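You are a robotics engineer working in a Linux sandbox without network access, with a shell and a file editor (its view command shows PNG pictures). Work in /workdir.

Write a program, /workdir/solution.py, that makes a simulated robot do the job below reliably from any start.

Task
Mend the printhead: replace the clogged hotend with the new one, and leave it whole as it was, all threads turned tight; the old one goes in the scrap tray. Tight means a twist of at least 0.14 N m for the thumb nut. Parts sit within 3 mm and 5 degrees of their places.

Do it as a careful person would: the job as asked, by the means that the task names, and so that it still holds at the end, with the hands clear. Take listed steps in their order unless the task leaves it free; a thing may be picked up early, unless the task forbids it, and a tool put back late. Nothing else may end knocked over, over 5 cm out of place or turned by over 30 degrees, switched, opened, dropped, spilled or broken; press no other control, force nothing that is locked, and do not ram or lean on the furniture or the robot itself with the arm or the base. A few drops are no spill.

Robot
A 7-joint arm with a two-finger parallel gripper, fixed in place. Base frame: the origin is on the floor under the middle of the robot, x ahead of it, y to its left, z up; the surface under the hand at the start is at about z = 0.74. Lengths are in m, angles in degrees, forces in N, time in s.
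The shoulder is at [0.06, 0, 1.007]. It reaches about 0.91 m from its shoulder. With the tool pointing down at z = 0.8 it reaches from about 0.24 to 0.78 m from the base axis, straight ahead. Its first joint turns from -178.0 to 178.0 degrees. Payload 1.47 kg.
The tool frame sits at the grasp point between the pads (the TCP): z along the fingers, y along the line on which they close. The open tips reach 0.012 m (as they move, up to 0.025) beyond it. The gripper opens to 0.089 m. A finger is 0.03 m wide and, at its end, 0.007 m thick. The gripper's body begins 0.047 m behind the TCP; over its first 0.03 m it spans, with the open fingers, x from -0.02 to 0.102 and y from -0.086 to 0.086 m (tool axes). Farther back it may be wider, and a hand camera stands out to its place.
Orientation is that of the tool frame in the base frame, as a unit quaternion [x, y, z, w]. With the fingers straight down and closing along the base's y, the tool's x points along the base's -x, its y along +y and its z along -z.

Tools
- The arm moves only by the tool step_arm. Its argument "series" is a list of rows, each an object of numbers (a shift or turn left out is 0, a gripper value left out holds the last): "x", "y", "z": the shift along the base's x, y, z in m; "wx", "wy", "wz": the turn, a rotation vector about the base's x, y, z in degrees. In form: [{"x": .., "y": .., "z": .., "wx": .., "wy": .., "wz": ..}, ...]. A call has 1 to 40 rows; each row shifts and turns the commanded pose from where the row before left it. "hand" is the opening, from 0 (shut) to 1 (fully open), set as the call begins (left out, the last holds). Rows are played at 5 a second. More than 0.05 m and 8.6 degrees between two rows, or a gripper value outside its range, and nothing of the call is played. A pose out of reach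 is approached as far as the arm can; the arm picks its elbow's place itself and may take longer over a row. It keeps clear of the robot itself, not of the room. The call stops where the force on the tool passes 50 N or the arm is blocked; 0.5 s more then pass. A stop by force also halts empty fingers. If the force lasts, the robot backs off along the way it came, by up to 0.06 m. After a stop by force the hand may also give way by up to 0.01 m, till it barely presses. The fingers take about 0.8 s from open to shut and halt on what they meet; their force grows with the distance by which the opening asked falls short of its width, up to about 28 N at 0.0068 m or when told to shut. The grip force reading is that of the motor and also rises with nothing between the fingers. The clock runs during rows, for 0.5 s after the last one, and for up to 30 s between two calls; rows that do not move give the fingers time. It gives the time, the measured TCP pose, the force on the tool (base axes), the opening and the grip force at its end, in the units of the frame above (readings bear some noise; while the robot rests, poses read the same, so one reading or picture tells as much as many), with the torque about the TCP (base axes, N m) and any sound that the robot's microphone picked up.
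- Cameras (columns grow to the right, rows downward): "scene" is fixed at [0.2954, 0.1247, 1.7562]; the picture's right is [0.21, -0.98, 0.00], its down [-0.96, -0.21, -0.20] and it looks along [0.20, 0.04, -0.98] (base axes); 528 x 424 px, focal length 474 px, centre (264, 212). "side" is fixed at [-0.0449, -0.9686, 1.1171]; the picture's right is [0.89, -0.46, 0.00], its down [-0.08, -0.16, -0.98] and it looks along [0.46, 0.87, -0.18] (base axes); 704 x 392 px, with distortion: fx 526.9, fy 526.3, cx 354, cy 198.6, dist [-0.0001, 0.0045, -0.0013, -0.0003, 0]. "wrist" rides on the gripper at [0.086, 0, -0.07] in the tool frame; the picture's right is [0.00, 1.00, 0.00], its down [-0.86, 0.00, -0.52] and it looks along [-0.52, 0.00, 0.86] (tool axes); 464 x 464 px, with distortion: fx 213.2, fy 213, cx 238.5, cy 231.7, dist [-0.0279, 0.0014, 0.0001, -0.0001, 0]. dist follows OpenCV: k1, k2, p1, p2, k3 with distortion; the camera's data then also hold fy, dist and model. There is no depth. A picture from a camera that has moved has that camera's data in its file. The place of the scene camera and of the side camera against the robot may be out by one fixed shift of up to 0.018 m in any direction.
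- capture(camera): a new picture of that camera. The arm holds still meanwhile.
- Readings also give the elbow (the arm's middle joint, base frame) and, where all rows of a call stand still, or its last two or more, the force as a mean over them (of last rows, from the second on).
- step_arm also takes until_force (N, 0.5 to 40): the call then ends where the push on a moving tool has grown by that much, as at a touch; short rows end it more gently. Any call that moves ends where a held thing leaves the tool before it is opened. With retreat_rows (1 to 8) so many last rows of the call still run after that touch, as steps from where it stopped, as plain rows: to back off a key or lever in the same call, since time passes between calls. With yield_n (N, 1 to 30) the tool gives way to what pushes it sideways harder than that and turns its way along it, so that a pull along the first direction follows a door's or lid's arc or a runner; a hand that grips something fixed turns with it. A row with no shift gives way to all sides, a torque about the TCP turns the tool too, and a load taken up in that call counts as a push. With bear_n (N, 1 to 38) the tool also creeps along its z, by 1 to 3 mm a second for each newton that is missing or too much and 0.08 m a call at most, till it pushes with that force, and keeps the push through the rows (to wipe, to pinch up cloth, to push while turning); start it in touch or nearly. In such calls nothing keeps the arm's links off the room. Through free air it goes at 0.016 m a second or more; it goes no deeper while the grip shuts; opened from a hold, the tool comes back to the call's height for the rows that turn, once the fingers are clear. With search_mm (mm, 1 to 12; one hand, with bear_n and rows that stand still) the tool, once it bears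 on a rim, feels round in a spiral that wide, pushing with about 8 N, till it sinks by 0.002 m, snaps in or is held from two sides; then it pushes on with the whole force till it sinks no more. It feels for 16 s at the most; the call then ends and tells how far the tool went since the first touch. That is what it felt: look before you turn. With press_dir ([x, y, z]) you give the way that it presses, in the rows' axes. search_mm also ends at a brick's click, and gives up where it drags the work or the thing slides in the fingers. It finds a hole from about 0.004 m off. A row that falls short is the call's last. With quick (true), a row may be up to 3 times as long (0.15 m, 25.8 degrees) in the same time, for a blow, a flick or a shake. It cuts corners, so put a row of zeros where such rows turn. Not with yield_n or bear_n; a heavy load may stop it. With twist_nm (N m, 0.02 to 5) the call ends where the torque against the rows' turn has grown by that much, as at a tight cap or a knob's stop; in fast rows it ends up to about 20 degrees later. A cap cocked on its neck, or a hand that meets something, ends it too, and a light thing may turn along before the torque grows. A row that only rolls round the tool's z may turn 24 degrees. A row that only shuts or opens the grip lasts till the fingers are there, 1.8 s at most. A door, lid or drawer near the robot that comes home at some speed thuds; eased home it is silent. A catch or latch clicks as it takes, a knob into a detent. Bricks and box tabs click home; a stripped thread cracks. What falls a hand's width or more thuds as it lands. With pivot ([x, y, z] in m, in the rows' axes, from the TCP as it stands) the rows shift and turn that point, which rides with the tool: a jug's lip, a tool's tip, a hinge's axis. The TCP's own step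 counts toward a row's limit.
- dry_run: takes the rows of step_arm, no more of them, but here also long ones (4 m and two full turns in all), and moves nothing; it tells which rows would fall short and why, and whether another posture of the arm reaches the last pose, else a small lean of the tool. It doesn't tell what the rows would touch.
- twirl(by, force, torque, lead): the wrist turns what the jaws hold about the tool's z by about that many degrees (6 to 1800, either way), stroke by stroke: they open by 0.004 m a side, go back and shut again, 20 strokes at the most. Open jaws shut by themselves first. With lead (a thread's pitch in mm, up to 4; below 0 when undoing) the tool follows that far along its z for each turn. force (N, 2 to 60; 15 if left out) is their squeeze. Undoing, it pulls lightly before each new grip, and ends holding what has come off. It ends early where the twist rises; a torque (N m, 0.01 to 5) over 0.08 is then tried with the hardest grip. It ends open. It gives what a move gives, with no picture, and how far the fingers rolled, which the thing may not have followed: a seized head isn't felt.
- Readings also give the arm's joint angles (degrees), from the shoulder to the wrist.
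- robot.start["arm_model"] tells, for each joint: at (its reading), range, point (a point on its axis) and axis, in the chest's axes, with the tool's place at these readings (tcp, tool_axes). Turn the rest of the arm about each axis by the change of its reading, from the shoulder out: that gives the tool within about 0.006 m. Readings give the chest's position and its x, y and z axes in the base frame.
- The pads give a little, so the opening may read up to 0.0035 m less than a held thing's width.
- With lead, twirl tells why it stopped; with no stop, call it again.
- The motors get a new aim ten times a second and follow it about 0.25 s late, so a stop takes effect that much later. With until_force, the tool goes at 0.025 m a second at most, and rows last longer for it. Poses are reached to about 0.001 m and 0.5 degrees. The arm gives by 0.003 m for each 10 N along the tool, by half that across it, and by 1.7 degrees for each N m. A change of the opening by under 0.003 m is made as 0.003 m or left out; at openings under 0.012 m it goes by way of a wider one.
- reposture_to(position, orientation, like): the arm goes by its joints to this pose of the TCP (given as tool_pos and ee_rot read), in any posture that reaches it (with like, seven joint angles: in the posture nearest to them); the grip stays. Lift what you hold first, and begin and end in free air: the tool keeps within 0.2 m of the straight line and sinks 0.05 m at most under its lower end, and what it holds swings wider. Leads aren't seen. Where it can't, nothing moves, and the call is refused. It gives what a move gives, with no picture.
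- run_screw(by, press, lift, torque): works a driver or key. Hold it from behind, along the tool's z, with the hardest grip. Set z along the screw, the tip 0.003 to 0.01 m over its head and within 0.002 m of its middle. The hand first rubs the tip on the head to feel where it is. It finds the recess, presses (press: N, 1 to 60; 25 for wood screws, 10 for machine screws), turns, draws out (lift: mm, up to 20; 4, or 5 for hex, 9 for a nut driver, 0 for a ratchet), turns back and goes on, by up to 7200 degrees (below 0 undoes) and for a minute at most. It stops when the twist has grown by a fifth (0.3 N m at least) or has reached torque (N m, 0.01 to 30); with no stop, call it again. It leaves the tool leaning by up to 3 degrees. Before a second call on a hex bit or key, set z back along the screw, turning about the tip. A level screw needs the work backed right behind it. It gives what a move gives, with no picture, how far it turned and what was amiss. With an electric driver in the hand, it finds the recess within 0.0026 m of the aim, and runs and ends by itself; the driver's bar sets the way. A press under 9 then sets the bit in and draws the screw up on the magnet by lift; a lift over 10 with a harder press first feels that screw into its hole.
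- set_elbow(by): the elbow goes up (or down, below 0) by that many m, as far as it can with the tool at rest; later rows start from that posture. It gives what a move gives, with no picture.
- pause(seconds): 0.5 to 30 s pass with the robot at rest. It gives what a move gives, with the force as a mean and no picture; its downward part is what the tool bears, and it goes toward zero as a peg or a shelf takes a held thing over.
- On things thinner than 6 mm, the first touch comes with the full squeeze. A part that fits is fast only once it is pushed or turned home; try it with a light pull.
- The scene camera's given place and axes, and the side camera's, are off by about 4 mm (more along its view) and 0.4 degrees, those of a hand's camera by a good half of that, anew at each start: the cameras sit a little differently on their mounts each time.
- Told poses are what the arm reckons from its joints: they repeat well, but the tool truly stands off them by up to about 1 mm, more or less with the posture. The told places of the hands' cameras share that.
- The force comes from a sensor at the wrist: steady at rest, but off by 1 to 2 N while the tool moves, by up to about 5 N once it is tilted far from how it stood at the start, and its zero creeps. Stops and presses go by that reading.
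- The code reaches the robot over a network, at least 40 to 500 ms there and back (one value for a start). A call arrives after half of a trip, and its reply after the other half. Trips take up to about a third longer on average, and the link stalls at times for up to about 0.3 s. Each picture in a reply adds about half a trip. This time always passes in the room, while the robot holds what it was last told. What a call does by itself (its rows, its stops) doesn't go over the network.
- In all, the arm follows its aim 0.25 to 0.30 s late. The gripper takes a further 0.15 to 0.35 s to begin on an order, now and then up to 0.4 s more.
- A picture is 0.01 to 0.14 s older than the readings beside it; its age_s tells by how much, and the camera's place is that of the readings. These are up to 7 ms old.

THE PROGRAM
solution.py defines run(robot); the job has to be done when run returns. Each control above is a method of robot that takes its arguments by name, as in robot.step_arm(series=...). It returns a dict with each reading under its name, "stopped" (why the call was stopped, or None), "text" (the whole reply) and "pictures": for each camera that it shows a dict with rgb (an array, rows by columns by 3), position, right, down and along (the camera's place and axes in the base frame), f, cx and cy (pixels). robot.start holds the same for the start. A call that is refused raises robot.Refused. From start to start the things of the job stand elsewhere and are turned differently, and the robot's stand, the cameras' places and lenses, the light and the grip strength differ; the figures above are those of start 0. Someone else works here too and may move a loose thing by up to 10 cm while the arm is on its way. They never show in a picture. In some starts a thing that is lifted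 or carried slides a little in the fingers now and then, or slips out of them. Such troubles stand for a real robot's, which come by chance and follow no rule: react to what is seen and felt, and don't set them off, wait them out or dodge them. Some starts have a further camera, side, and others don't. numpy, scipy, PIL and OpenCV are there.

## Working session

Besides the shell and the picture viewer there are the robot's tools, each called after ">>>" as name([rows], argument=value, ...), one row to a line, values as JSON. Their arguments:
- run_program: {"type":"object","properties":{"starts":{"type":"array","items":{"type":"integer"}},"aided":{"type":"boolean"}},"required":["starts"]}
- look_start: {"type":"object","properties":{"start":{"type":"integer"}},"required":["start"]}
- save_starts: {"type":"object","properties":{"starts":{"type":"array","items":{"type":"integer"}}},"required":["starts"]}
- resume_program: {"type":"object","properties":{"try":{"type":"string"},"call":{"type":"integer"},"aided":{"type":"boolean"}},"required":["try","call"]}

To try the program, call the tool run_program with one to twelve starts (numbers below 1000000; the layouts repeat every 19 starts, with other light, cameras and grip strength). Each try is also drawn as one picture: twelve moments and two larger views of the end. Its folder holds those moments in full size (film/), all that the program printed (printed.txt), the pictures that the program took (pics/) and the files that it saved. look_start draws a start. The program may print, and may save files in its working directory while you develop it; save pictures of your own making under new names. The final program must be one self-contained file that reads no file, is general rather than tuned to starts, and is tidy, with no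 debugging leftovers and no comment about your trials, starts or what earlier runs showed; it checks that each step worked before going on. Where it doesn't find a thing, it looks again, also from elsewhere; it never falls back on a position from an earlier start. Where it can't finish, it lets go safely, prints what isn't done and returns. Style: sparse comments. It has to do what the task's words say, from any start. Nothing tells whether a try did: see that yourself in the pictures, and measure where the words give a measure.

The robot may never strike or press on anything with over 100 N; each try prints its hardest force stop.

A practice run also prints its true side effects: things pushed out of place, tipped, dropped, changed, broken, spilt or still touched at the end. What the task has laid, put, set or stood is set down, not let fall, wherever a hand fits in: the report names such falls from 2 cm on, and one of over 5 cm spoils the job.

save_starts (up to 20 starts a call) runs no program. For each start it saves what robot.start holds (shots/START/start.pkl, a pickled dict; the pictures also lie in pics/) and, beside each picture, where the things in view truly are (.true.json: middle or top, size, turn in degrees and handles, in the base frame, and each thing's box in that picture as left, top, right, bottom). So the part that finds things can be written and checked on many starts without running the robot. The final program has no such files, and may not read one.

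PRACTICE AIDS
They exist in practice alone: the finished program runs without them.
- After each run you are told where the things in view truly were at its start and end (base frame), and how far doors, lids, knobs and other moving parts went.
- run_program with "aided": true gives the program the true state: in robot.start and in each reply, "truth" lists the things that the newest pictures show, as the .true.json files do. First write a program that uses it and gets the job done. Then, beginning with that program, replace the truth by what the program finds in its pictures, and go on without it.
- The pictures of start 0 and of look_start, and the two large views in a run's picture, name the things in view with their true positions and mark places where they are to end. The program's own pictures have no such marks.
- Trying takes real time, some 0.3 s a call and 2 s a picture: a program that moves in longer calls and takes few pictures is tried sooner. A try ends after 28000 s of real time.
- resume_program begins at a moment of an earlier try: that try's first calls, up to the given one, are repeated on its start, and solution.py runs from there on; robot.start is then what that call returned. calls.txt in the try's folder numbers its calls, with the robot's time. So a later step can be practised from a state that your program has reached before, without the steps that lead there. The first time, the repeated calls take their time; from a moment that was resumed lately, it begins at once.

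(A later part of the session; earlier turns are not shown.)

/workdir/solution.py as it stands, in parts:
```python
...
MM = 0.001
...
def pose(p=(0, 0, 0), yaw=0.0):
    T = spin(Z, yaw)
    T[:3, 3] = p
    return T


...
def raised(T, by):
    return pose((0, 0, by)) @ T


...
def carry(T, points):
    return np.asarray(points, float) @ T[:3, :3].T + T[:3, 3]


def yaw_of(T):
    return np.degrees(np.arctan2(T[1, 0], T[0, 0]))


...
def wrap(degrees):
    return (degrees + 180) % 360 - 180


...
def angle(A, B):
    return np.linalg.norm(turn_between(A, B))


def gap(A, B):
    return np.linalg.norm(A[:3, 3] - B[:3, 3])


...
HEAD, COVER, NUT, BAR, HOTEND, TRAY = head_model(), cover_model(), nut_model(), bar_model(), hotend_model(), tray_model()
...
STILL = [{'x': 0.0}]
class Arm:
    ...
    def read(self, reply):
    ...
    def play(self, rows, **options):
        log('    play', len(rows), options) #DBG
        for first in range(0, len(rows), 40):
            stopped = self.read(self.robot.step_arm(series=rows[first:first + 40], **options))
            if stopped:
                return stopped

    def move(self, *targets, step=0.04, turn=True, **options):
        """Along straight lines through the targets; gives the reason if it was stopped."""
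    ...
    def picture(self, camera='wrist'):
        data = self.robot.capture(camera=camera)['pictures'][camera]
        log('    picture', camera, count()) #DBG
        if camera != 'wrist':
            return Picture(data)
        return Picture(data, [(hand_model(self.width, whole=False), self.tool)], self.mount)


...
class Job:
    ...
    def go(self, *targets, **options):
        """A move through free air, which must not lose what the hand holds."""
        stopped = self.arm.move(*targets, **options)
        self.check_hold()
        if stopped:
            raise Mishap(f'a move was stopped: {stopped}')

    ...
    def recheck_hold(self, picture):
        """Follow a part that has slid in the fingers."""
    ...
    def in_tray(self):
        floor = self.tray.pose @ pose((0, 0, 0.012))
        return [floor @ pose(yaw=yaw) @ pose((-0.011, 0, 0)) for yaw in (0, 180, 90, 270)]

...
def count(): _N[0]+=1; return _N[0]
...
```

View /workdir/pics/v.png

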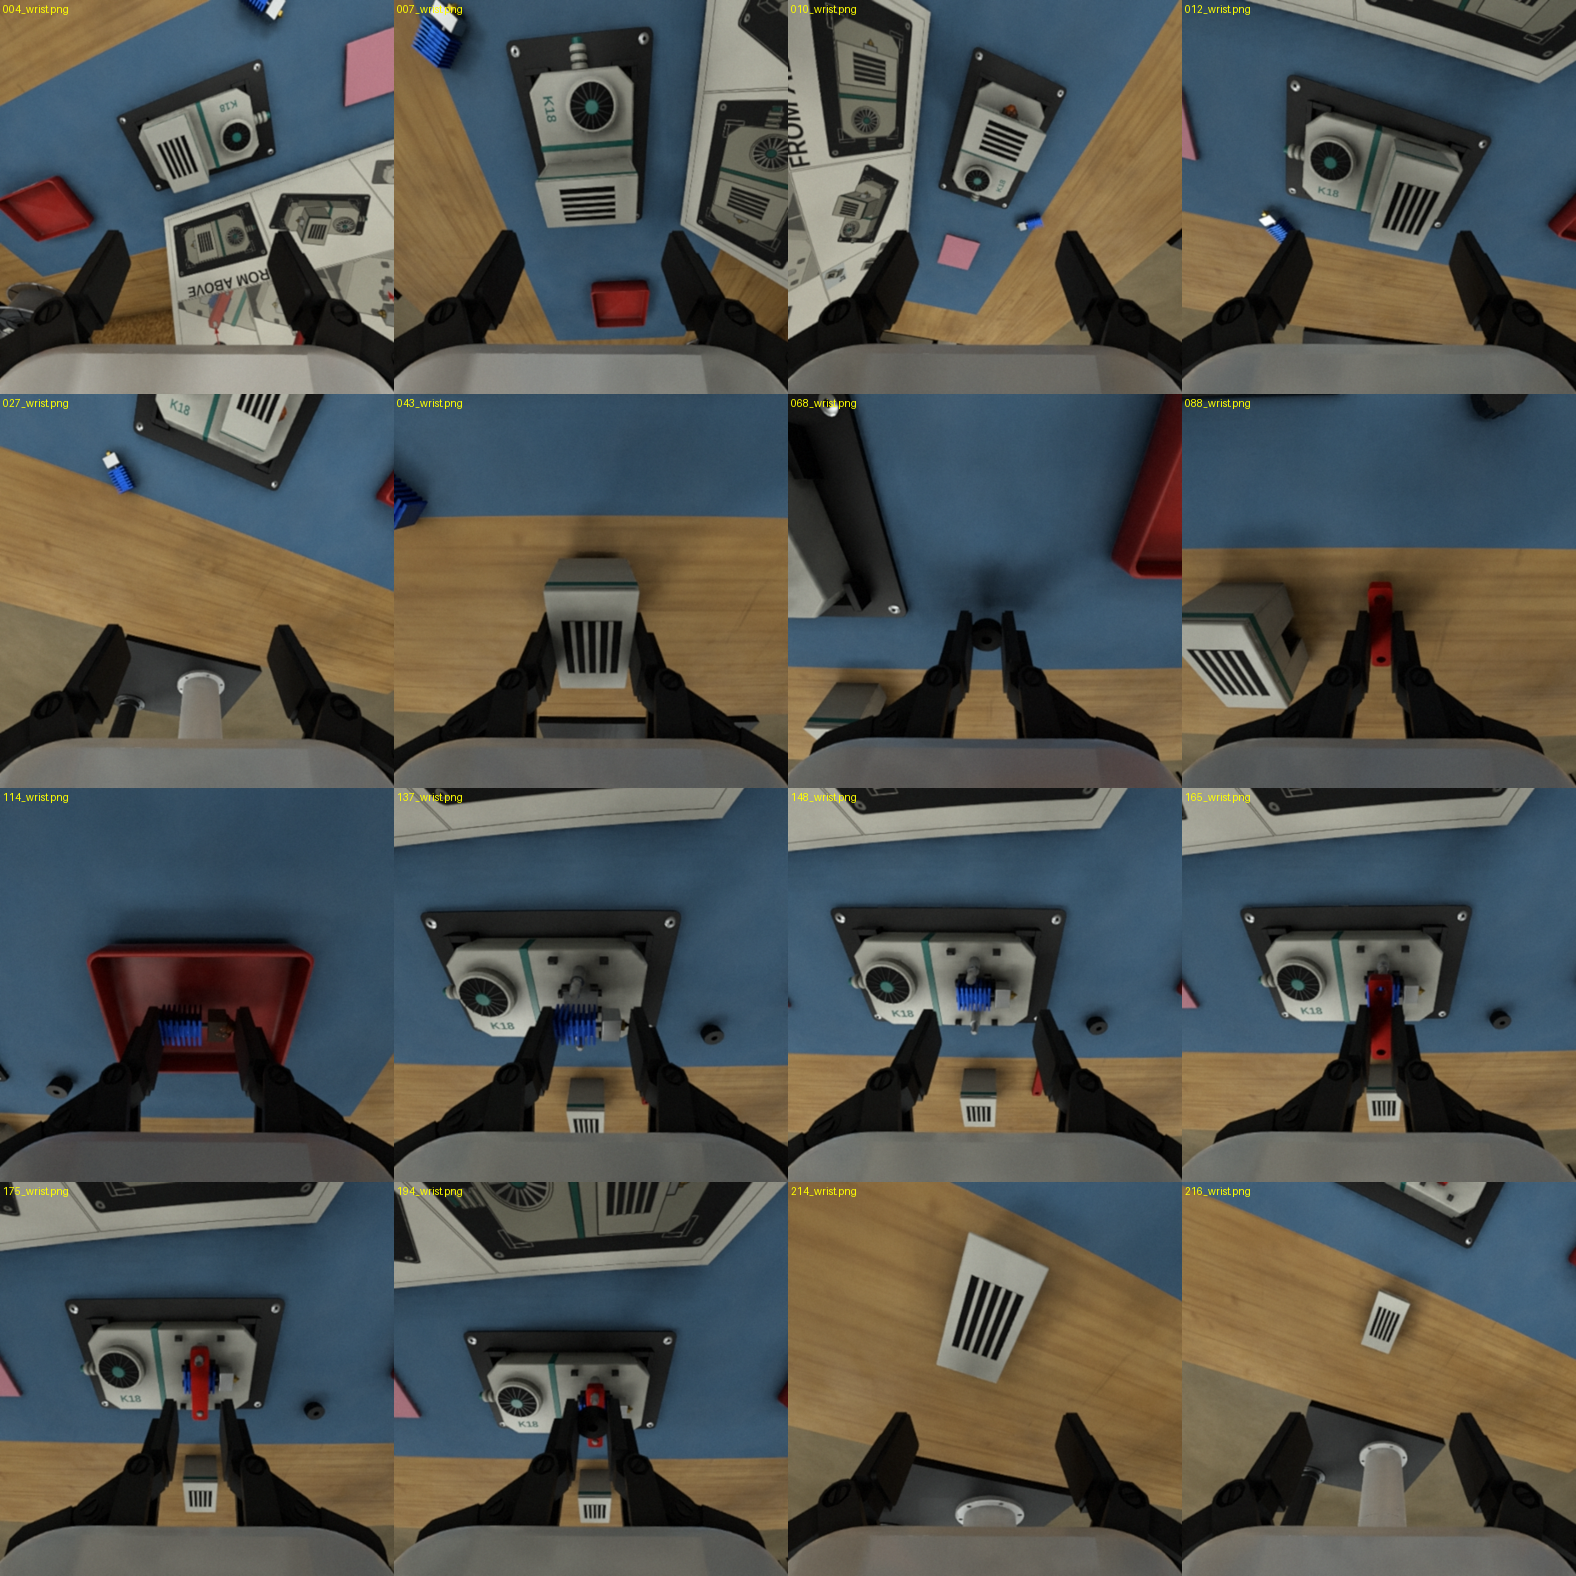

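```bash
cd /workdir/dev; cat > ed.py <<'E'
def ed(f,*pairs):
    p=f'/workdir/dev/{f}.py'; s=open(p).read()
    for a,b in zip(pairs[::2],pairs[1::2]):
        assert s.count(a)==1,(s.count(a),a)
        s=s.replace(a,b)
    open(p,'w').write(s)
E
python3 - <<'E'
from ed import ed
ed('p1_vision',"blob=('pale', (0, 0, 10), 20)","blob=('grey', (0, 0, 10), 22)",
"pale=np.minimum(r, b)","grey=-np.abs(r - b)",
"""    spread = np.maximum(spread, 1e-6)
    q = np.zeros(len(spread))
""","""    spread = np.append(np.maximum(spread, 1e-6), 0.3)
    q = np.zeros(len(spread))
""",
"""            for p, (use, at, normal, _, _) in zip(pictures, found)])
""","""            + values[-1] * (model.tone[use] == model.tone[0])
            for p, (use, at, normal, _, _) in zip(pictures, found)])
""",
"q[:3], axes @ q[3:]]","q[:3], axes @ q[3:6]]")
ed('p2_arm',"    def move(self, *targets, step=0.04, turn=True, **options):","    def move(self, *targets, step=0.04, turn=True, rest=0, **options):",
"return self.play(rows, **options)","return self.play(rows + STILL * rest, **options)",
"        return reply['stopped']\n","        remember(self, reply) #DBG\n        return reply['stopped']\n",
"""        data = self.robot.capture(camera=camera)['pictures'][camera]
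        log('    picture', camera, count()) #DBG
""","""        reply = self.robot.capture(camera=camera)
        data = reply['pictures'][camera]
        remember(self, reply, camera) #DBG
""")
ed('p3_job',"step=0.025 if self.holding else 0.04)","step=0.025 if self.holding else 0.04, rest=2)",
"""        if support > 0.5 and (gap(seen""","""        true_hold(self) #DBG
        if part is not self.nut and support > 0.5 and (gap(seen""",
"(gap(seen, self.held) > 1.5 * MM or angle(seen, self.held) > 4)","(gap(seen, self.held) > 3 * MM or angle(seen, self.held) > 6)",
"""                part.pose = T
                side""","""                if part is self.cover and abs(wrap(yaw_of(T) - yaw_of(part.pose))) > 90:
                    T = T @ pose(yaw=180)
                part.pose = T
                side""",
"""        self.go(raised(self.arm.tool, lift), step=0.004, turn=False)
""","""        self.go(raised(self.arm.tool, lift), step=0.004, turn=False)
        self.recheck_hold(self.arm.picture())
""",
"self.in_tray()[0] if False else ","")
E
cat > shim.py <<'E'


import pickle as _pickle
_LOG = dict(calls=0, truth=[], events=[])
def log(*a): print(*a)
def remember(arm, reply, camera=None):
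    if 'arm_model' not in reply: _LOG['calls'] += 1
    if 'truth' in reply: _LOG['truth'] = reply['truth']
    if camera:
        log('    picture', camera, _LOG['calls'])
        _LOG['events'].append(dict(call=_LOG['calls'], tool=arm.tool, width=arm.width, mount=arm.mount, truth=_LOG['truth']))
        _pickle.dump(_LOG['events'], open('events.pkl', 'wb'))
def true_pose(part):
    name = {'cover': 'head cover'}.get(part.name, part.name)
    for t in _LOG['truth']:
        if t['name'] == name and 'centre' in t: return t
def true_hold(job):
    part = job.holding; t = true_pose(part)
    _LOG['events'][-1].update(part=part.name, held=job.held)
    _pickle.dump(_LOG['events'], open('events.pkl', 'wb'))
    if t:
        c = carry(job.arm.tool @ job.held, (0.0112, 0, 0) if part.model is HOTEND else (0, 0, 0))
        log('    TRUE hold', np.round((t['centre'] - c) @ job.arm.tool[:3, :3] * 1e3, 1), 'tilt', t['tilt'], 'dyaw', round(wrap(t['yaw'] - yaw_of(job.arm.tool @ job.held))))
E
cat > build.py <<'E'
import sys,re
src=''.join(open(f'/workdir/dev/{n}.py').read() for n in ('p1_vision','p2_arm','p3_job'))
if len(sys.argv)>1 and sys.argv[1]=='final':
    src=''.join(l for l in src.splitlines(True) if '#DBG' not in l)
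else:
    src+=open('/workdir/dev/shim.py').read()
open('/workdir/solution.py','w').write(src)
compile(src,'s','exec')
E
python3 build.py
```

```text
(no output)
```

>>> run_program(starts=[1,3,5,7,8,10], aided=true)

```text
start 1: the program ran to its end; ended at 745 s after 230 calls; force stops 0; side effects: none; picture: runs/017_start1/film.png
truly, at the start (base frame, m): new hotend middle [0.631, 0.273, 0.748], turned 84.0 degrees; head cover middle [0.59, 0.026, 0.792], turned -90.0 degrees; clogged hotend middle [0.59, 0.015, 0.778], turned -90.0 degrees; scrap tray top [0.62, -0.25, 0.744], turned 90.0 degrees; small pad middle [0.58, 0.29, 0.742], turned -90.0 degrees
truly, at the end (base frame, m): new hotend middle [0.59, 0.015, 0.778], turned -89.0 degrees; head cover middle [0.59, 0.026, 0.792], turned -90.0 degrees; clogged hotend middle [0.617, -0.25, 0.752], turned 91.0 degrees; scrap tray top [0.62, -0.25, 0.744], turned 90.0 degrees; leaflet middle [0.785, 0.151, 0.873], turned -86.0 degrees; small pad middle [0.58, 0.292, 0.742], turned -90.0 degrees; scrap tray middle [0.62, -0.25, 0.751], turned -90.0 degrees
0.0 lean 0.2 F [ 0.  -0.4  0.4] w 0.0596 j7 6.1  
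    play 3 {'hand': 0.0}
       713.2 [393.   23.1 785.9] yaw -179.9 lean 0.3 F [-0.09 -0.49  0.45] w 0.046 j7 6.2  
    play 4 {}
       714.7 [393.4  22.9 797.9] yaw -179.9 lean 0.3 F [ 0.3 -0.5  0. ] w 0.046 j7 7.1  
    picture wrist 215
  hold cover [-0.84  0.32  0.77] [ 0.2 -0.7 -0.1] 0.92
    TRUE hold [ 1.  -0.1 -0.9] tilt 0 dyaw 0
    play 13 {}
       718.2 [587.6  25.5 863.3] yaw -179.5 lean 0.0 F [ 0.28 -0.49  0.  ] w 0.046 j7 -3.5  
    picture wrist 217
  hold cover [-0.34 -0.02  0.73] [ 0.1 -0.6 -0.3] 0.9
    TRUE hold [ 1.9 -0.5 -1.5] tilt 0 dyaw 0
  head [ 0.23  0.23 -0.  ] 0.08 0.9
    play 3 {}
       719.8 [589.   25.1 854.9] yaw -179.4 lean 0.1 F [ 0.  -0.4  0. ] w 0.046 j7 -3.8  
    play 1 {}
       720.6 [589.3  26.4 855.6] yaw -179.4 lean 0.0 F [ 0.1 -0.4 -0.1] w 0.046 j7 -3.7  
    play 1 {}
       721.5 [589.3  26.2 855.6] yaw -179.4 lean 0.1 F [-0.1 -0.5 -0.1] w 0.046 j7 -3.7  
    play 1 {}
       722.3 [587.9  25.3 854.4] yaw -179.4 lean 0.1 F [ 0.2 -0.4 -0.1] w 0.046 j7 -3.8  
    play 1 {}
       723.2 [589.1  26.2 855.6] yaw -179.4 lean 0.0 F [ 0.  -0.4 -0.2] w 0.046 j7 -3.7  
    play 29 {'until_force': 3}
       729.2 [589.1  26.6 821.5] yaw -179.4 lean 0.0 F [ 0.  -0.4 -0.2] w 0.046 j7 -4.8 stopped in row 27: the force on the tool changed by as much as was asked; the commanded pose now lies on the row's line, as far along as the tool got 
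  height 5.28 [0.17 0.71]
    play 3 {'bear_n': 6, 'search_mm': 3}
       735.6 [588.1  26.  817.2] yaw -179.7 lean 0.8 F [-1.71 -0.91  5.18] w 0.046 j7 -5.1 stopped in row 3: it sank and bears again, or is held from two sides; the commanded pose is now the measured one 
  height 0.98 [-0.83  0.11]
    play 8 {'bear_n': 24}
       737.9 [588.7  26.4 815.4] yaw -179.7 lean 0.9 F [-8.85 -0.14 20.  ] w 0.046 j7 -4.9  ['heard: snap']
  height -0.82 [-0.23  0.51]
    play 3 {}
       739.1 [588.6  26.4 815.4] yaw -179.7 lean 0.9 F [-3.2 -0.7 11.4] w 0.046 j7 -4.8  
    play 3 {'hand': 0.6741573033707865}
       741.2 [588.6  26.4 815.4] yaw -179.7 lean 0.9 F [ 0.15 -0.39  0.48] w 0.06 j7 -4.8  
    play 5 {}
       742.9 [587.3  25.5 844. ] yaw -179.7 lean 1.1 F [ 0.1 -0.4  0.2] w 0.0605 j7 -3.7  
    picture wrist 229
  head [ 0.1   0.11 -0.  ] -0.08 0.94
  check cover [-0.09 -0.62 -1.06] [-0.1  0.4  0.1] 0.91
    play 6 {}
       745.0 [588.2  25.8 943.5] yaw -179.7 lean 0.8 F [-0.18 -0.43  0.56] w 0.0605 j7 -1.0  
The printhead is mended.

start 3: the program ran to its end; ended at 3 s after 1 calls; force stops 0; side effects: none; picture: runs/017_start3/film.png
truly, at the start (base frame, m): new hotend middle [0.641, 0.361, 0.748], turned 176.0 degrees; head cover middle [0.64, 0.176, 0.792], turned -90.0 degrees; clogged hotend middle [0.64, 0.165, 0.778], turned -90.0 degrees; scrap tray top [0.67, -0.1, 0.744], turned 90.0 degrees
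truly, at the end (base frame, m): new hotend middle [0.641, 0.361, 0.748], turned 176.0 degrees; head cover middle [0.64, 0.176, 0.792], turned -90.0 degrees; clogged hotend middle [0.64, 0.165, 0.778], turned -90.0 degrees; scrap tray top [0.67, -0.1, 0.744], turned 90.0 degrees
       0.0 [ 360.9  -68.4 1109.6] yaw 0.1 lean 0.0 F [0. 0. 0.] w 0.0887 j7 116.1  
       3.1 [ 382.   -73.1 1109.2] yaw 167.1 lean 0.2 F [ 0.  -0.1 -0.2] w 0.0887 j7 0.2  
head 0.7791014614755807 [0.64557222 0.17878561 0.74090999] -89.87871680365043
Not done: there is no clear way.

start 5: the program ran to its end; ended at 629 s after 240 calls; force stops 0; side effects: none; picture: runs/017_start5/film.png
truly, at the start (base frame, m): new hotend middle [0.714, 0.245, 0.748], turned 35.0 degrees; head cover middle [0.64, 0.076, 0.792], turned -90.0 degrees; clogged hotend middle [0.64, 0.065, 0.778], turned -90.0 degrees; scrap tray top [0.67, -0.2, 0.744], turned 90.0 degrees
truly, at the end (base frame, m): new hotend middle [0.643, 0.062, 0.781], turned -96.0 degrees; clamp bar middle [0.445, 0.165, 0.744], turned -90.0 degrees; thumb nut middle [0.581, -0.061, 0.747], turned 88.0 degrees; head cover middle [0.445, 0.076, 0.761], turned -90.0 degrees; clogged hotend middle [0.672, -0.2, 0.752], turned -91.0 degrees; scrap tray top [0.67, -0.2, 0.744], turned 90.0 degrees
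e wrist 224
  measured new hotend [631.2  65.6 747.6] yaw 53.2 tilt 0.0 0.00 | level [631.2  65.6 747.5] 0.00
    play 7 {}
       591.5 [ 623.6 -169.2  829.5] yaw 163.4 lean 0.4 F [ 0.49 -0.3   0.41] w 0.0888 j7 8.9  
    picture wrist 226
  seen new hotend [(np.float64(0.36), [672.0, -287.0, 747.0], 89), (np.float64(0.35), [737.0, -248.0, 748.0], -160), (np.float64(0.33), [569.0, 25.0, 748.0], 17)]
    play 28 {}
       598.8 [191.1 508.  989.5] yaw -104.5 lean 0.4 F [0.37 0.08 0.21] w 0.0888 j7 15.3  
    picture wrist 228
  seen new hotend [(np.float64(0.4), [202.0, 433.0, 748.0], 178), (np.float64(0.37), [205.0, 390.0, 748.0], 48), (np.float64(0.35), [517.0, 407.0, 747.0], 123)]
    play 41 {}
       608.4 [ 245.3 -354.8  989.5] yaw -32.9 lean 0.2 F [ 0.2 -0.3  0.1] w 0.0888 j7 155.6  
       609.2 [ 245.2 -354.6  989.5] yaw -32.8 lean 0.1 F [ 0.14 -0.26  0.15] w 0.0888 j7 155.6  
    picture wrist 231
  seen new hotend [(np.float64(0.43), [271.0, -818.0, 747.0], -46), (np.float64(0.38), [562.0, -368.0, 748.0], -3), (np.float64(0.34), [521.0, -363.0, 748.0], 57)]
    picture scene 232
  seen new hotend [(np.float64(0.9), [656.0, 87.0, 748.0], -100), (np.float64(0.81), [677.0, -185.0, 748.0], -99), (np.float64(0.55), [678.0, -183.0, 747.0], -121)]
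    play 36 {}
       619.1 [602.3  80.4 829.6] yaw -172.0 lean 0.3 F [ 0.38 -0.05 -0.47] w 0.0888 j7 0.3  
    picture wrist 234
  seen new hotend [(np.float64(0.61), [631.0, 65.0, 748.0], 53), (np.float64(0.33), [716.0, 157.0, 747.0], -179), (np.float64(0.19), [533.0, 41.0, 748.0], 124)]
    tint (np.float32(-0.18899965), np.float32(-0.55249524))
    play 5 {}
       621.7 [ 5.824e+02 -8.000e-01  8.299e+02] yaw -173.3 lean 0.2 F [ 0.06 -0.37  0.22] w 0.0888 j7 -7.8  
    picture wrist 236
  measured new hotend [630.9  65.  747.6] yaw 52.6 tilt 0.0 0.00 | level [630.9  65.  747.5] 0.00
    play 7 {}
       624.0 [ 622.7 -169.1  829.5] yaw 163.3 lean 0.3 F [ 0.52 -0.14  0.32] w 0.0888 j7 -4.7  
    picture wrist 238
  seen new hotend [(np.float64(0.36), [665.0, -287.0, 747.0], 89), (np.float64(0.35), [737.0, -248.0, 747.0], -159), (np.float64(0.32), [569.0, 27.0, 748.0], 12)]
    play 18 {}
       629.1 [ 316.5 -461.7  989.8] yaw 119.3 lean 0.2 F [-0.09 -0.56 -0.03] w 0.0888 j7 -5.1  
    picture wrist 240
  seen new hotend [(np.float64(0.35), [523.0, -371.0, 748.0], -83), (np.float64(0.26), [595.0, -371.0, 748.0], -91), (np.float64(0.26), [521.0, -29.0, 748.0], -180)]
Not done: the new hotend was not found.

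start 7: the program ran to its end; ended at 713 s after 217 calls; force stops 0; side effects: none; picture: runs/017_start7/film.png
truly, at the start (base frame, m): new hotend middle [0.495, 0.355, 0.748], turned -161.0 degrees; head cover middle [0.59, 0.226, 0.792], turned -90.0 degrees; clogged hotend middle [0.59, 0.215, 0.778], turned -90.0 degrees; scrap tray top [0.62, -0.05, 0.744], turned 90.0 degrees; scrap tray middle [0.62, -0.05, 0.751], turned -90.0 degrees; leaflet middle [0.824, 0.123, 0.873], turned -96.0 degrees
truly, at the end (base frame, m): new hotend middle [0.59, 0.215, 0.778], turned -90.0 degrees; head cover middle [0.59, 0.226, 0.792], turned -90.0 degrees; clogged hotend middle [0.62, -0.047, 0.752], turned -90.0 degrees; scrap tray top [0.62, -0.05, 0.744], turned 90.0 degrees; leaflet middle [0.824, 0.123, 0.873], turned -96.0 degrees; small pad middle [0.58, 0.49, 0.742], turned -90.0 degrees; scrap tray middle [0.62, -0.05, 0.751], turned -90.0 degrees
0.0595 j7 33.6  
    play 1 {}
       677.2 [395.1 227.5 808. ] yaw 179.9 lean 0.1 F [-0.7  0.1 -0.2] w 0.0595 j7 33.6  
    play 1 {}
       678.0 [395.1 227.6 806.9] yaw 179.9 lean 0.1 F [-0.4  0.  -0.3] w 0.0595 j7 33.6  
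    play 7 {'until_force': 3}
       680.1 [395.5 227.8 787.6] yaw 179.9 lean 0.1 F [-0.3  0.5 -0.1] w 0.0595 j7 33.2  
    play 3 {'hand': 0.0}
       681.9 [395.5 227.7 787.9] yaw 179.9 lean 0.1 F [-0.51  0.42  0.07] w 0.0458 j7 33.3  
    play 4 {}
       683.3 [395.2 227.4 800. ] yaw 179.9 lean 0.1 F [-0.5  0.2 -0.5] w 0.0458 j7 33.5  
    picture wrist 205
  hold cover [ 0.32 -0.86  0.15] [-0.4 -0.5  0. ] 0.9
    TRUE hold [ 0.3 -0.5 -1. ] tilt 0 dyaw 0
    play 13 {}
       686.7 [590.4 227.  864.7] yaw -179.7 lean 0.3 F [-0.24  0.23 -0.53] w 0.0458 j7 18.9  
    picture wrist 207
  hold cover [ 0.11 -0.98  0.34] [-0.4 -0.5 -0.1] 0.88
    TRUE hold [ 0.  -0.1 -0.3] tilt 0 dyaw 0
  head [ 0.09  0.2  -0.  ] 0.01 0.91
    play 2 {}
       688.0 [590.1 227.3 857. ] yaw -179.7 lean 0.3 F [-0.6  0.3 -0.4] w 0.0458 j7 18.8  
    play 1 {}
       688.9 [590.2 227.2 857.3] yaw -179.7 lean 0.3 F [-0.4  0.4 -0.3] w 0.0458 j7 18.8  
    play 29 {'until_force': 3}
       694.8 [591.1 226.2 823.4] yaw -179.7 lean 0.3 F [-0.4 -0.5  0.7] w 0.0458 j7 18.0 stopped in row 27: the force on the tool changed by as much as was asked; the commanded pose now lies on the row's line, as far along as the tool got 
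  height 5.19 [ 0.67 -0.91]
    play 3 {'bear_n': 6, 'search_mm': 3}
       703.5 [590.3 225.9 819.1] yaw -179.0 lean 0.3 F [-1.22 -0.55  5.22] w 0.0465 j7 17.4 stopped in row 3: it sank and bears again, or is held from two sides; the commanded pose is now the measured one 
  height 0.89 [-0.13 -1.21]
    play 8 {'bear_n': 24}
       705.8 [590.5 226.1 817.9] yaw -179.3 lean 0.2 F [-10.54  -3.59  19.96] w 0.0458 j7 17.9  ['heard: snap']
  height -0.31 [ 0.07 -1.01]
    play 3 {}
       707.0 [590.5 226.1 817.9] yaw -179.2 lean 0.3 F [-6.1 -1.2 13.6] w 0.0458 j7 17.9  
    play 3 {'hand': 0.6719101123595506}
       709.1 [590.5 226.1 817.9] yaw -179.3 lean 0.3 F [-0.46  0.24  0.33] w 0.0592 j7 17.9  
    play 5 {}
       710.7 [590.2 225.5 845.1] yaw -179.0 lean 0.3 F [-0.5  0.4  0.1] w 0.0592 j7 18.0  
    picture wrist 216
  head [ 0.21 -0.18 -0.  ] -0.03 0.95
  check cover [ 0.06  0.07 -0.4 ] [-0.1  0.4  0.4] 0.92
    play 6 {}
       712.8 [590.  225.7 945.1] yaw -179.0 lean 0.2 F [-0.84  0.07  0.25] w 0.0592 j7 19.2  
The printhead is mended.

start 8: the program ran to its end; ended at 730 s after 220 calls; force stops 0; side effects: none; picture: runs/017_start8/film.png
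truly, at the start (base frame, m): new hotend middle [0.572, 0.467, 0.748], turned 31.0 degrees; head cover middle [0.64, 0.126, 0.792], turned -90.0 degrees; clogged hotend middle [0.64, 0.115, 0.778], turned -90.0 degrees; scrap tray top [0.67, -0.15, 0.744], turned 90.0 degrees
truly, at the end (base frame, m): new hotend middle [0.64, 0.115, 0.778], turned -91.0 degrees; head cover middle [0.64, 0.126, 0.792], turned -90.0 degrees; clogged hotend middle [0.673, -0.151, 0.752], turned -91.0 degrees; scrap tray top [0.67, -0.15, 0.744], turned 90.0 degrees; leaflet middle [0.866, 0.248, 0.873], turned -88.0 degrees; small pad middle [0.63, 0.39, 0.742], turned -90.0 degrees; scrap tray middle [0.67, -0.15, 0.751], turned -90.0 degrees
2 786.8] yaw 179.7 lean 0.2 F [ 0.  -0.6  0. ] w 0.06 j7 17.5  
    play 3 {'hand': 0.0}
       693.5 [444.7 125.2 787.1] yaw 179.9 lean 0.3 F [-0.13 -0.59 -0.01] w 0.0461 j7 17.3  
    play 4 {}
       695.1 [444.3 125.2 799. ] yaw 179.9 lean 0.3 F [-0.5 -0.3 -0.6] w 0.0461 j7 17.6  
    picture wrist 205
  hold cover [-0.06  0.58  0.45] [ 0.2 -0.4 -0. ] 0.95
    TRUE hold [ 0.3 -0.9 -0.8] tilt 0 dyaw 0
    play 13 {}
       698.9 [640.  125.6 865.2] yaw 179.9 lean 0.3 F [ 0.02 -0.36 -0.44] w 0.0461 j7 8.3  
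    picture wrist 207
  hold cover [0.02 0.37 0.23] [ 0.2 -0.4 -0. ] 0.92
    TRUE hold [ 0.7 -0.2 -0.6] tilt 1 dyaw 0
  head [ 0.34  0.11 -0.  ] 0.04 0.92
    play 3 {}
       700.7 [640.6 124.5 856.7] yaw 179.9 lean 0.2 F [-0.2 -0.5 -0.3] w 0.0461 j7 8.6  
    play 1 {}
       701.7 [640.4 125.7 856.8] yaw 179.9 lean 0.2 F [ 0.  -0.4 -0.2] w 0.0461 j7 8.7  
    play 1 {}
       702.7 [641.7 124.8 857.6] yaw 179.9 lean 0.2 F [-0.2 -0.5 -0.4] w 0.0461 j7 8.6  
    play 1 {}
       703.7 [640.2 125.9 857.4] yaw 179.9 lean 0.1 F [ 0.1 -0.3 -0.2] w 0.0461 j7 8.7  
    play 1 {}
       704.7 [640.6 124.7 857.3] yaw 179.9 lean 0.2 F [ 0.  -0.2 -0.4] w 0.0461 j7 8.6  
    play 29 {'until_force': 3}
       710.8 [640.7 125.1 823.1] yaw 179.9 lean 0.1 F [-0.4 -0.1  0.1] w 0.0461 j7 8.3 stopped in row 27: the force on the tool changed by as much as was asked; the commanded pose now lies on the row's line, as far along as the tool got 
  height 4.87 [-0.03 -0.03]
    play 3 {'bear_n': 6, 'search_mm': 3}
       719.4 [638.8 125.7 818.5] yaw 179.7 lean 1.0 F [-0.25  0.15  4.97] w 0.0461 j7 8.5 stopped in row 3: it sank and bears again, or is held from two sides; the commanded pose is now the measured one 
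  height 0.27 [-1.93  0.57]
    play 8 {'bear_n': 24}
       721.8 [639.8 125.7 816.7] yaw 179.7 lean 1.3 F [-10.66  -2.23  19.59] w 0.0461 j7 8.7  ['heard: snap']
  height -1.53 [-0.93  0.57]
    play 3 {}
       723.2 [639.8 125.7 816.7] yaw 179.7 lean 1.3 F [-7.5 -1.8 13.9] w 0.0461 j7 8.7  
    play 3 {'hand': 0.6752808988764045}
       725.8 [639.7 125.7 816.7] yaw 179.8 lean 1.4 F [ 0.13 -0.41  0.07] w 0.06 j7 8.7  
    play 5 {}
       727.6 [638.1 125.7 843.7] yaw 179.8 lean 1.4 F [ 0.  -0.5  0. ] w 0.06 j7 9.0  
    picture wrist 219
  head [-0.23 -0.01 -0.  ] -0.06 0.91
  check cover [-0.19 -0.5  -1.07] [0.1 0.1 0.1] 0.94
    play 6 {}
       730.0 [638.8 125.3 943. ] yaw 179.7 lean 1.1 F [-0.22 -0.48  0.01] w 0.0605 j7 10.0  
The printhead is mended.

start 10: the program ran to its end; ended at 705 s after 222 calls; force stops 0; side effects: none; picture: runs/017_start10/film.png
truly, at the start (base frame, m): new hotend middle [0.702, 0.027, 0.748], turned 66.0 degrees; head cover middle [0.59, 0.126, 0.792], turned -90.0 degrees; clogged hotend middle [0.59, 0.115, 0.778], turned -90.0 degrees; scrap tray top [0.62, -0.15, 0.744], turned 90.0 degrees; scrap tray middle [0.62, -0.15, 0.751], turned -90.0 degrees
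truly, at the end (base frame, m): new hotend middle [0.59, 0.115, 0.778], turned -90.0 degrees; head cover middle [0.59, 0.126, 0.792], turned -90.0 degrees; clogged hotend middle [0.621, -0.151, 0.752], turned -91.0 degrees; scrap tray top [0.62, -0.15, 0.744], turned 90.0 degrees; leaflet middle [0.887, 0.111, 0.873], turned -84.0 degrees; small pad middle [0.58, 0.39, 0.742], turned -90.0 degrees; scrap tray middle [0.62, -0.15, 0.751], turned -90.0 degrees
5] yaw 179.2 lean 0.2 F [ 0.  -0.2 -0.1] w 0.0597 j7 20.8  
    play 3 {'hand': 0.0}
       671.0 [396.9 125.4 787.8] yaw 179.2 lean 0.1 F [ 0.07 -0.2   0.18] w 0.0459 j7 20.8  
    play 4 {}
       672.6 [396.3 125.  799.9] yaw 179.2 lean 0.1 F [-0.1 -0.2 -0.2] w 0.0459 j7 21.1  
    picture wrist 207
  hold cover [0.56 0.29 0.75] [-0.  -0.3  0.5] 0.95
    TRUE hold [-0.3  0.1 -0.9] tilt 0 dyaw 0
    play 13 {}
       676.3 [592.1 126.3 864.8] yaw 179.7 lean 0.2 F [ 0.32 -0.01  0.19] w 0.0459 j7 10.1  
    picture wrist 209
  hold cover [0.61 0.33 0.31] [ 0.1 -0.2  0.5] 0.92
    TRUE hold [-0.2  0.3 -1. ] tilt 0 dyaw -1
  head [-0.1   0.02 -0.  ] 0.03 0.93
    play 2 {}
       677.8 [592.2 125.2 857.2] yaw 179.7 lean 0.3 F [ 0.3  0.  -0.1] w 0.0459 j7 9.9  
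    play 1 {}
       678.7 [591.8 126.5 857.1] yaw 179.7 lean 0.2 F [0.3 0.1 0. ] w 0.0459 j7 10.0  
    play 1 {}
       679.7 [592.2 125.6 856.7] yaw 179.8 lean 0.3 F [ 0.1  0.2 -0.1] w 0.0459 j7 10.0  
    play 1 {}
       680.6 [591.2 125.2 856.3] yaw 179.8 lean 0.3 F [ 0.1 -0.2 -0.2] w 0.0459 j7 10.0  
    play 1 {}
       681.6 [591.6 126.8 857.6] yaw 179.8 lean 0.3 F [-0.1  0.1 -0.1] w 0.0459 j7 10.2  
    play 29 {'until_force': 3}
       687.7 [591.2 126.6 822.5] yaw 179.8 lean 0.3 F [ 0.  -0.2 -0.2] w 0.0459 j7 9.6 stopped in row 27: the force on the tool changed by as much as was asked; the commanded pose now lies on the row's line, as far along as the tool got 
  height 4.57 [-0.62  0.84]
    play 3 {'bear_n': 6, 'search_mm': 3}
       694.5 [590.7 125.8 819.1] yaw -179.3 lean 0.8 F [-0.92 -0.42  5.39] w 0.0459 j7 7.9 stopped in row 3: it sank and bears again, or is held from two sides; the commanded pose is now the measured one 
  height 1.17 [-1.12  0.04]
    play 8 {'bear_n': 24}
       696.9 [590.9 126.5 817.4] yaw -179.4 lean 0.7 F [-9.71 -1.32 19.9 ] w 0.0459 j7 8.3  ['heard: snap']
  height -0.53 [-0.92  0.74]
    play 3 {}
       698.2 [590.9 126.5 817.4] yaw -179.4 lean 0.7 F [-4.3 -0.2 12.6] w 0.0459 j7 8.4  
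    play 3 {'hand': 0.6730337078651686}
       700.8 [590.9 126.5 817.5] yaw -179.4 lean 0.7 F [0.21 0.21 0.35] w 0.0603 j7 8.5  
    play 5 {}
       702.5 [589.9 125.7 845.5] yaw -179.4 lean 0.8 F [0.2 0.3 0.1] w 0.0603 j7 9.0  
    picture wrist 221
  head [-0.21  0.04 -0.  ] -0.03 0.96
  check cover [-0.07 -0.31 -0.63] [-0.1  0.3  0.4] 0.93
    play 6 {}
       704.8 [590.  125.7 945.8] yaw -179.4 lean 0.7 F [-0.02 -0.11  0.45] w 0.0603 j7 10.5  
The printhead is mended.
```

```bash
cd /workdir; python3 - <<'E'
import sys; sys.path.insert(0,'dev')
from ed import ed
ed('shim',"def log(*a): print(*a)","""_F = open('log.txt', 'w')
_print = print
def log(*a): _print(*a, file=_F, flush=True)
def print(*a): _print(*a); log('PRINT', *a)""")
E
cat > dev/lg.sh <<'E'
#!/bin/bash
# lg.sh RUN [all]
d=$(ls -d /workdir/runs/$1 /workdir/runs/$1_* 2>/dev/null | head -1); f=$d/log.txt; [ -f $f ] || f=$d/printed.txt
if [ "$2" = all ]; then cat $f; else grep -v "^    play" $f | grep -v "^       .* j7 [-0-9.]*  $"; fi | sed 's/np.float[0-9]*(\([-0-9.e]*\))/\1/g; s/  */ /g; s/\(\.[0-9][0-9][0-9]\)[0-9]*/\1/g; s/\.0,/,/g; s/: the force on the tool changed by as much.*/ TOUCH/; s/; the commanded pose.*//' | cut -c1-200 | awk '/^ picture/{p=$2 $3; next}{ if(p!=""){print "@" p $0; p=""} else print}'
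E
dev/lg.sh 017_start5 | grep -A32 "STEP put_on new" | head -50; for s in 1 5 7 8 10; do echo == $s; dev/lg.sh 017_start$s | grep -E "hold|Trying|height|check" | grep -v "^ TRUE" | sed 's/^@[a-z0-9]* //' | cut -c1-70 | paste -sd'|' | sed 's/| */|/g' | cut -c1-1800; done
```

```text
STEP put_on new hotend
@wrist109 seen new hotend [(0.85, [705, 238, 747.0], 36), (0.41, [667, -27, 748.0], 43), (0.36, [682, -3, 747.0], 129)]
 tint (0.004, -0.043)
@wrist111 measured new hotend [706. 238. 745.1] yaw 35.5 tilt 6.7 0.77 | level [705.2 237.6 747.4] 0.73
 plan new hotend 1.75 [11.2 0. 21.5] -90 0 (0.048, 0.062, 0.0)
@wrist113 hover [ 0.92 -0.74 0. ] 2.94 0.81
Trying again: the grip on the new hotend failed.
STEP put_on new hotend
@wrist128 seen new hotend [(0.87, [708, 240, 747.0], 39), (0.49, [671, -22, 747.0], -132), (0.46, [678, -12, 748.0], 79)]
 tint (0.005, -0.042)
@wrist130 measured new hotend [709.2 240.5 744.4] yaw 38.8 tilt 5.5 0.76 | level [708.6 240.1 747.3] 0.73
 plan new hotend 3.3 [11.2 0. 21.5] -90 0 (0.048, 0.060, -0.003)
@wrist132 hover [ 1.39 -0.99 0. ] 2.57 0.75
@wrist141 hold new hotend [ 1.6 0.16 -2.32] [ 0.2 -2.6 -0.1] 0.66
 TRUE hold [ 3.2 0.9 -2.8] tilt 0 dyaw -3
@wrist143 hold new hotend [-0.61 0.42 1.56] [ 0.1 -1.9 0. ] 0.48
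 TRUE hold [ 2.5 0.2 -2.8] tilt 6 dyaw -3
 head [ 0.02 0.1 -0. ] -0.04 0.9
 424.4 [640.1 64.1 803.1] yaw -179.9 lean 0.4 F [ 0. 0.1 -0.2] w 0.049 j7 16.1 stopped in row 8 TOUCH
 height 3.27 [-0.28 0.14]
Trying again: the new hotend slipped out of the fingers.
STEP put_on new hotend
@wrist157 seen new hotend [(0.6, [638, 65, 748.0], 64), (0.39, [657, 206, 747.0], -123), (0.29, [714, 145, 747.0], 100)]
 tint (-0.210, -0.720)
@wrist159 measured new hotend [637.6 65.2 747.6] yaw 63.6 tilt 0.0 0.00 | level [637.6 65.2 747.5] 0.00
@wrist161 seen new hotend [(0.76, [639, 69, 748.0], -109), (0.26, [531, -341, 747.0], -91), (0.22, [531, 419, 747.0], 91)]
@wrist163 seen new hotend [(0.56, [635, 69, 747.0], 55), (0.27, [664, 208, 747.0], -90), (0.24, [717, 57, 748.0], 176)]
 tint (-0.382, -0.681)
@wrist165 measured new hotend [634.8 69.1 747.1] yaw 55.4 tilt 0.0 0.00 | level [634.8 69.1 747.5] 0.00
@scene166 seen new hotend [(0.82, [676, -185, 748.0], -99), (0.55, [890, -393, 748.0], -147), (0.53, [678, -188, 747.0], -127)]
@wrist168 seen new hotend [(0.36, [737, -244, 748.0], 159), (0.36, [663, -287, 747.0], 89), (0.35, [569, 16, 747.0], 0)]
@wrist170 seen new hotend [(0.76, [686, 73, 748.0], 150), (0.66, [680, -190, 747.0], 146), (0.54, [525, -350, 747.0], 2)]
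@wrist172 seen new hotend [(0.65, [624, 64, 747.0], 38)]
 tint (-0.007, -0.225)
@wrist174 measured new hotend [624.2 63.5 747.4] yaw 38.2 tilt 0.0 0.00 | level [624.2 63.5 747.5] 0.00
@wrist176 seen new hotend [(0.36, [736, -249, 748.0], -161), (0.32, [658, -287, 747.0], 87), (0.32, [569, 26, 748.0], 16)]
@scene177 seen new hotend [(0.9, [656, 87, 748.0], -100), (0.53, [419, 103, 747.0], -10), (0.5, [522, -359, 747.0], 89)]
@wrist179 seen new hotend [(0.6, [630, 60, 747.0], 37), (0.37, [716, 157, 747.0], -179), (0.23, [716, 53, 748.0], 178)]
 tint (-0.338, -0.994)
@wrist181 measured new hotend [629.9 60.4 747.5] yaw 36.6 tilt 0.0 0.00 | level [629.9 60.4 747.5] 0.00
@wrist183 seen new hotend [(0.81, [650, 71, 748.0], -96), (0.35, [525, -272, 747.0], -89), (0.23, [526, 370, 747.0], 1)]
@wrist185 seen new hotend [(0.58, [632, 67, 748.0], 44), (0.4, [656, 208, 748.0], -104), (0.38, [717, 152, 747.0], -179)]
 tint (-0.434, -1.039)
@wrist187 measured new hotend [631.6 67.3 747.6] yaw 44.0 tilt 0.0 0.00 | level [631.6 67.3 747.5] 0.00
@wrist189 seen new hotend [(0.41, [218, 121, 748.0], -176), (0.4, [514, 550, 747.0], -104), (0.32, [794, 550, 747.0], -49)]
@scene190 seen new hotend [(0.9, [656, 88, 748.0], -100), (0.81, [676, -185, 748.0], -99), (0.58, [678, -184, 747.0], -114)]
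@wrist192 seen new hotend [(0.6, [631, 66, 748.0], 53), (0.34, [717, 150, 747.0], -179), (0.19, [534, 101, 748.0], -131)]
 tint (-0.197, -0.405)
@wrist194 measured new hotend [631. 65.8 747.6] yaw 53.1 tilt 0.0 0.00 | level [631. 65.8 747.5] 0.00
@wrist196 seen new hotend [(0.36, [737, -245, 747.0], 158), (0.36, [661, -287, 747.0], 88), (0.32, [569, 28, 748.0], 12)]
== 1
hold cover [-0.54 0.56 1.05] [ 0.3 -0.2 0.3] 0.92|hold cover [-0.49 0.71 1.14] [ 0.2 -0.3 0.3] 0.94|hold thumb nut [-0.68 -0. 2.18] [ 0. 20.6 -0. ] 0.53|hold thumb nut [-1.75 -0.03 1.83] [ 0. 19.8 -0. ] 0.54|hold clamp bar [-1.3 0.27 0.72] [0. 0.1 0.2] 0.67|hold clamp bar [-1.58 0.31 1.28] [ 0. -0.9 0.2] 0.8|hold clogged hotend [-2.12 0.18 2.24] [ 0.1 0.4 -0.1] 0.71|hold clogged hotend [ 0.52 -0.23 1.15] [-0.1 -4. 0. ] 0.81|hold new hotend [-1.87 0.2 0.6 ] [ 0. -3.3 -0. ] 0.92|hold new hotend [-2.64 0.32 0.09] [ 0.2 0.8 -0.1] 0.83|height 3.44 [ 1.98 -0.54]|height 0.64 [3.18 0.16]|check new hotend [-0.09 0.17 0.12] [-0.9 0.9 1.4] 0.69|hold clamp bar [-0.91 0.22 0.77] [ 0. -1.2 0.1] 0.86|hold clamp bar [-0.45 0.05 0.03] [ 0. -0.5 -0. ] 0.68|height 13.75 [0.51 0.21]|height -0.75 [-0.89 -0.09]|check clamp bar [-0.28 -1.14 0.29] [-0.1 2.5 -0. ] 0.73|hold thumb nut [-4.29 -0.02 1.27] [-0. 14.6 0. ] 0.65|hold thumb nut [-3.94 -0.06 0.74] [ 0. 6.4 -0. ] 0.33|height 4.64 [-0.17 0.6 ]|height 4.64 [-0.17 0.6 ]|height -2.16 [0.73 0.4 ]|check thumb nut [ 0.12 0.31 -0.48] [0.8 1.5 0. ] 0.7|hold cover [-0.84 0.32 0.77] [ 0.2 -0.7 -0.1] 0.92|hold cover [-0.34 -0.02 0.73] [ 0.1 -0.6 -0.3] 0.9|height 5.28 [0.17 0.71]|height 0.98 [-0.83 0.11]|height -0.82 [-0.23 0.51]|check cover [-0.09 -0.62 -1.06] [-0.1 0.4 0.1] 0.91
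== 5
hold cover [-0.29 0.78 0.28] [ 0.4 -0.5 0.1] 0.89|hold cover [-0.45 1.21 0.03] [ 0.4 -0.6 0.1] 0.9|hold thumb nut [-2.16 0.03 1.8 ] [-0. 17.6 -0. ] 0.63|hold thumb nut [-1.04 0.02 0.99] [-0. 17.4 -0. ] 0.57|hold clamp bar [-1.87 0.57 1.42] [ 0.1 -1.7 0.1] 0.62|hold clamp bar [-1.88 0.85 2.13] [ 0.1 -2.2 0.1] 0.54|hold clogged hotend [-2.36 0.79 2.7 ] [0.1 0.1 0.1] 0.62|hold clogged hotend [0.1 0.33 0.15] [ 0. -0.4 0.1] 0.68|Trying again: the grip on the new hotend failed.|hold new hotend [ 1.6 0.16 -2.32] [ 0.2 -2.6 -0.1] 0.66|hold new hotend [-0.61 0.42 1.56] [ 0.1 -1.9 0. ] 0.48|height 3.27 [-0.28 0.14]|Trying again: the new hotend slipped out of the fingers.
== 7
hold cover [ 0.2 -0.61 0.49] [-0.2 -0.4 -0.2] 0.88|hold cover [ 0.67 -0.87 0.12] [-0.3 -0.4 -0.2] 0.9|hold thumb nut [-2.96 -0. 0.69] [-0. 15.5 0. ] 0.62|hold thumb nut [-2.34 -0.03 0.69] [ 0. 14.8 -0. ] 0.58|hold clamp bar [-0.9 -0.31 0.65] [-0. -0.5 -0.3] 0.82|hold clamp bar [-0.6 -0.46 0.36] [-0.1 -0.2 -0.3] 0.85|hold clogged hotend [-0.51 -0.33 -0.15] [ 0. 0.7 -0.1] 0.8|hold clogged hotend [-0.92 -0.45 0.2 ] [ 0.1 -0.1 -0. ] 0.68|hold new hotend [-1.43 0.21 1.31] [ 0.1 -1.8 -0. ] 0.96|hold new hotend [-2.4 0.68 1.51] [ 0.2 -2.5 0. ] 0.82|height 4.5 [ 0.16 -0.18]|height 0.0 [-1.14 -1.68]|check new hotend [ 0.17 -0.39 0.19] [ 0.1 -1. 0.1] 0.84|hold clamp bar [-0.2 -0.73 0.52] [-0.1 -0.9 -0.4] 0.82|hold clamp bar [-0.34 -0.45 0.68] [-0.1 -1.4 -0.1] 0.62|height 14.91 [ 0.36 -0.19]|height -0.29 [-0.04 -0.59]|check clamp bar [ 0.25 -0.37 -0.06] [-0. 0.4 -0.3] 0.91|hold thumb nut [-3.49 -0.03 0.89] [ 0. 14.1 -0. ] 0.71|hold thumb nut [-2.53 0. 0.44] [-0. 14.7 0. ] 0.69|height 4.89 [ 0.73 -0.43]|height 4.89 [ 0.73 -0.43]|height -0.61 [2.83 2.07]|check thumb nut [-0.66 0.28 0.49] [ 0.2 -0. -0. ] 0.67|hold cover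 [ 0.32 -0.86 0.15] [-0.4 -0.5 0. ] 0.9|hold cover [ 0.11 -0.98 0.34] [-0.4 -0.5 -0.1] 0.88|height 5.19 [ 0.67 -0.91]|height 0.89 [-0.13 -1.21]|height -0.31 [ 0.07 -1.01]|check cover [ 0.06 0.07 -0.4 ] [-0.1 0.4 0.4] 0.92
== 8
hold cover [-0.36 0.42 0.93] [0.3 0. 0. ] 0.93|hold cover [-0.36 0.47 0.96] [ 0.2 -0.1 0.1] 0.95|hold thumb nut [-2.52 0. 1.42] [ 0. 16.2 -0. ] 0.7|hold thumb nut [-3.04 -0.01 0.94] [-0. 15.8 0. ] 0.67|hold clamp bar [-0.41 0.25 0.47] [ 0. -0.8 0.2] 0.65|hold clamp bar [-1.56 0.25 1.38] [ 0. -1.5 0.2] 0.82|hold clogged hotend [-2.3 0.13 2.21] [ 0. 0.6 -0.2] 0.72|hold clogged hotend [-0.41 0.2 -0.04] [ 0.1 -1.1 -0.2] 0.62|hold new hotend [-1.3 -0.11 1.64] [-0.1 -2.6 0.1] 0.88|hold new hotend [-0.13 0.59 0.28] [ 0.1 -0.3 0.1] 0.85|height 3.75 [-0.11 0.15]|height -0.45 [-0.81 0.85]|check new hotend [-0.23 0.52 0.41] [-1.1 -0.2 -0.1] 0.8|hold clamp bar [-1.24 0.24 1.17] [ 0. -0.6 0.2] 0.83|hold clamp bar [-0.35 0.11 0.46] [0. 0.1 0.1] 0.73|height 14.38 [-0.02 0.31]|height -0.62 [-0.02 0.21]|check clamp bar [-0.24 0.04 -0.45] [ 0. -0.5 0. ] 0.86|hold thumb nut [-3.52 -0.04 1.01] [-0. 15.7 0. ] 0.63|hold thumb nut [-3.59 -0.02 0.83] [-0. 15.3 -0. ] 0.51|height 4.72 [-0.13 0.71]|height 4.72 [-0.13 0.71]|height -0.98 [-1.03 -0.09]|check thumb nut [-0.21 -0.58 0.45] [-0.4 -1.2 0. ] 0.66|hold cover [-0.06 0.58 0.45] [ 0.2 -0.4 -0. ] 0.95|hold cover [0.02 0.37 0.23] [ 0.2 -0.4 -0. ] 0.92|height 4.87 [-0.03 -0.03]|height 0.27 [-1.93 0.57]|height -1.53 [-0.93 0.57]|check cover [-0.19 -0.5 -1.07] [0.1 0.1 0.1] 0.94
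== 10
hold cover [-0.3 0.42 0.71] [ 0.2 -0.6 0.2] 0.93|hold cover [-0.54 0.62 0.78] [ 0.2 -0.6 0.3] 0.95|hold thumb nut [-2.62 0.01 0.91] [-0. 17.9 0. ] 0.58|hold thumb nut [-2.46 -0.02 1.95] [ 0. 16.5 -0. ] 0.6|hold clamp bar [-1.13 0.14 1.06] [ 0. -0.6 0.2] 0.67|hold clamp bar [-1.25 0.15 0.83] [ 0. -0.4 0.2] 0.83|hold clogged hotend [-0.86 0.23 1.13] [0.1 0.5 0. ] 0.75|hold clogged hotend [-0.95 0.07 1.32] [ 0.1 0.1 -0. ] 0.7|hold new hotend [-0.94 -0.27 0.48] [ 0. -3. -0.] 0.94|hold new hotend [ 0.98 0.43 -0.2 ] [ 0. -1.9 0.1] 0.8|height 3.99 [-0.34 -0.44]|height 0.09 [-2.34 -0.24]|check new hotend [ 0.01 -0.21 0. ] [-0.5 -2. 0.3] 0.76|hold clamp bar [-0.8 0.26 1.01] [ 0. -0.6 0.3] 0.9|hold clamp bar [-1. 0.13 0.89] [ 0. -0.7 0.1] 0.6|height -0.08 [0.02 0.55]|height -0.08 [0.02 0.55]|check clamp bar [-0.16 -0.01 -0.33] [ 0.1 -0.3 -0.4] 0.92|hold thumb nut [-3.46 0.02 1.82] [ 0. 13.3 0. ] 0.63|hold thumb nut [-2.74 0.01 1.32] [-0. 16.6 0. ] 0.63|height 5.82 [-0.22 0.57]|height 5.82 [-0.22 0.57]|height -0.48 [-0.42 0.07]|check thumb nut [ 0.15 0.26 -0.06] [ 0.3 -1. -0. ] 0.52|hold cover [0.56 0.29 0.75] [-0. -0.3 0.5] 0.95|hold cover [0.61 0.33 0.31] [ 0.1 -0.2 0.5] 0.92|height 4.57 [-0.62 0.84]|height 1.17 [-1.12 0.04]|height -0.53 [-0.92 0.74]|check cover [-0.07 -0.31 -0.63] [-0.1 0.3 0.4] 0.93
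```

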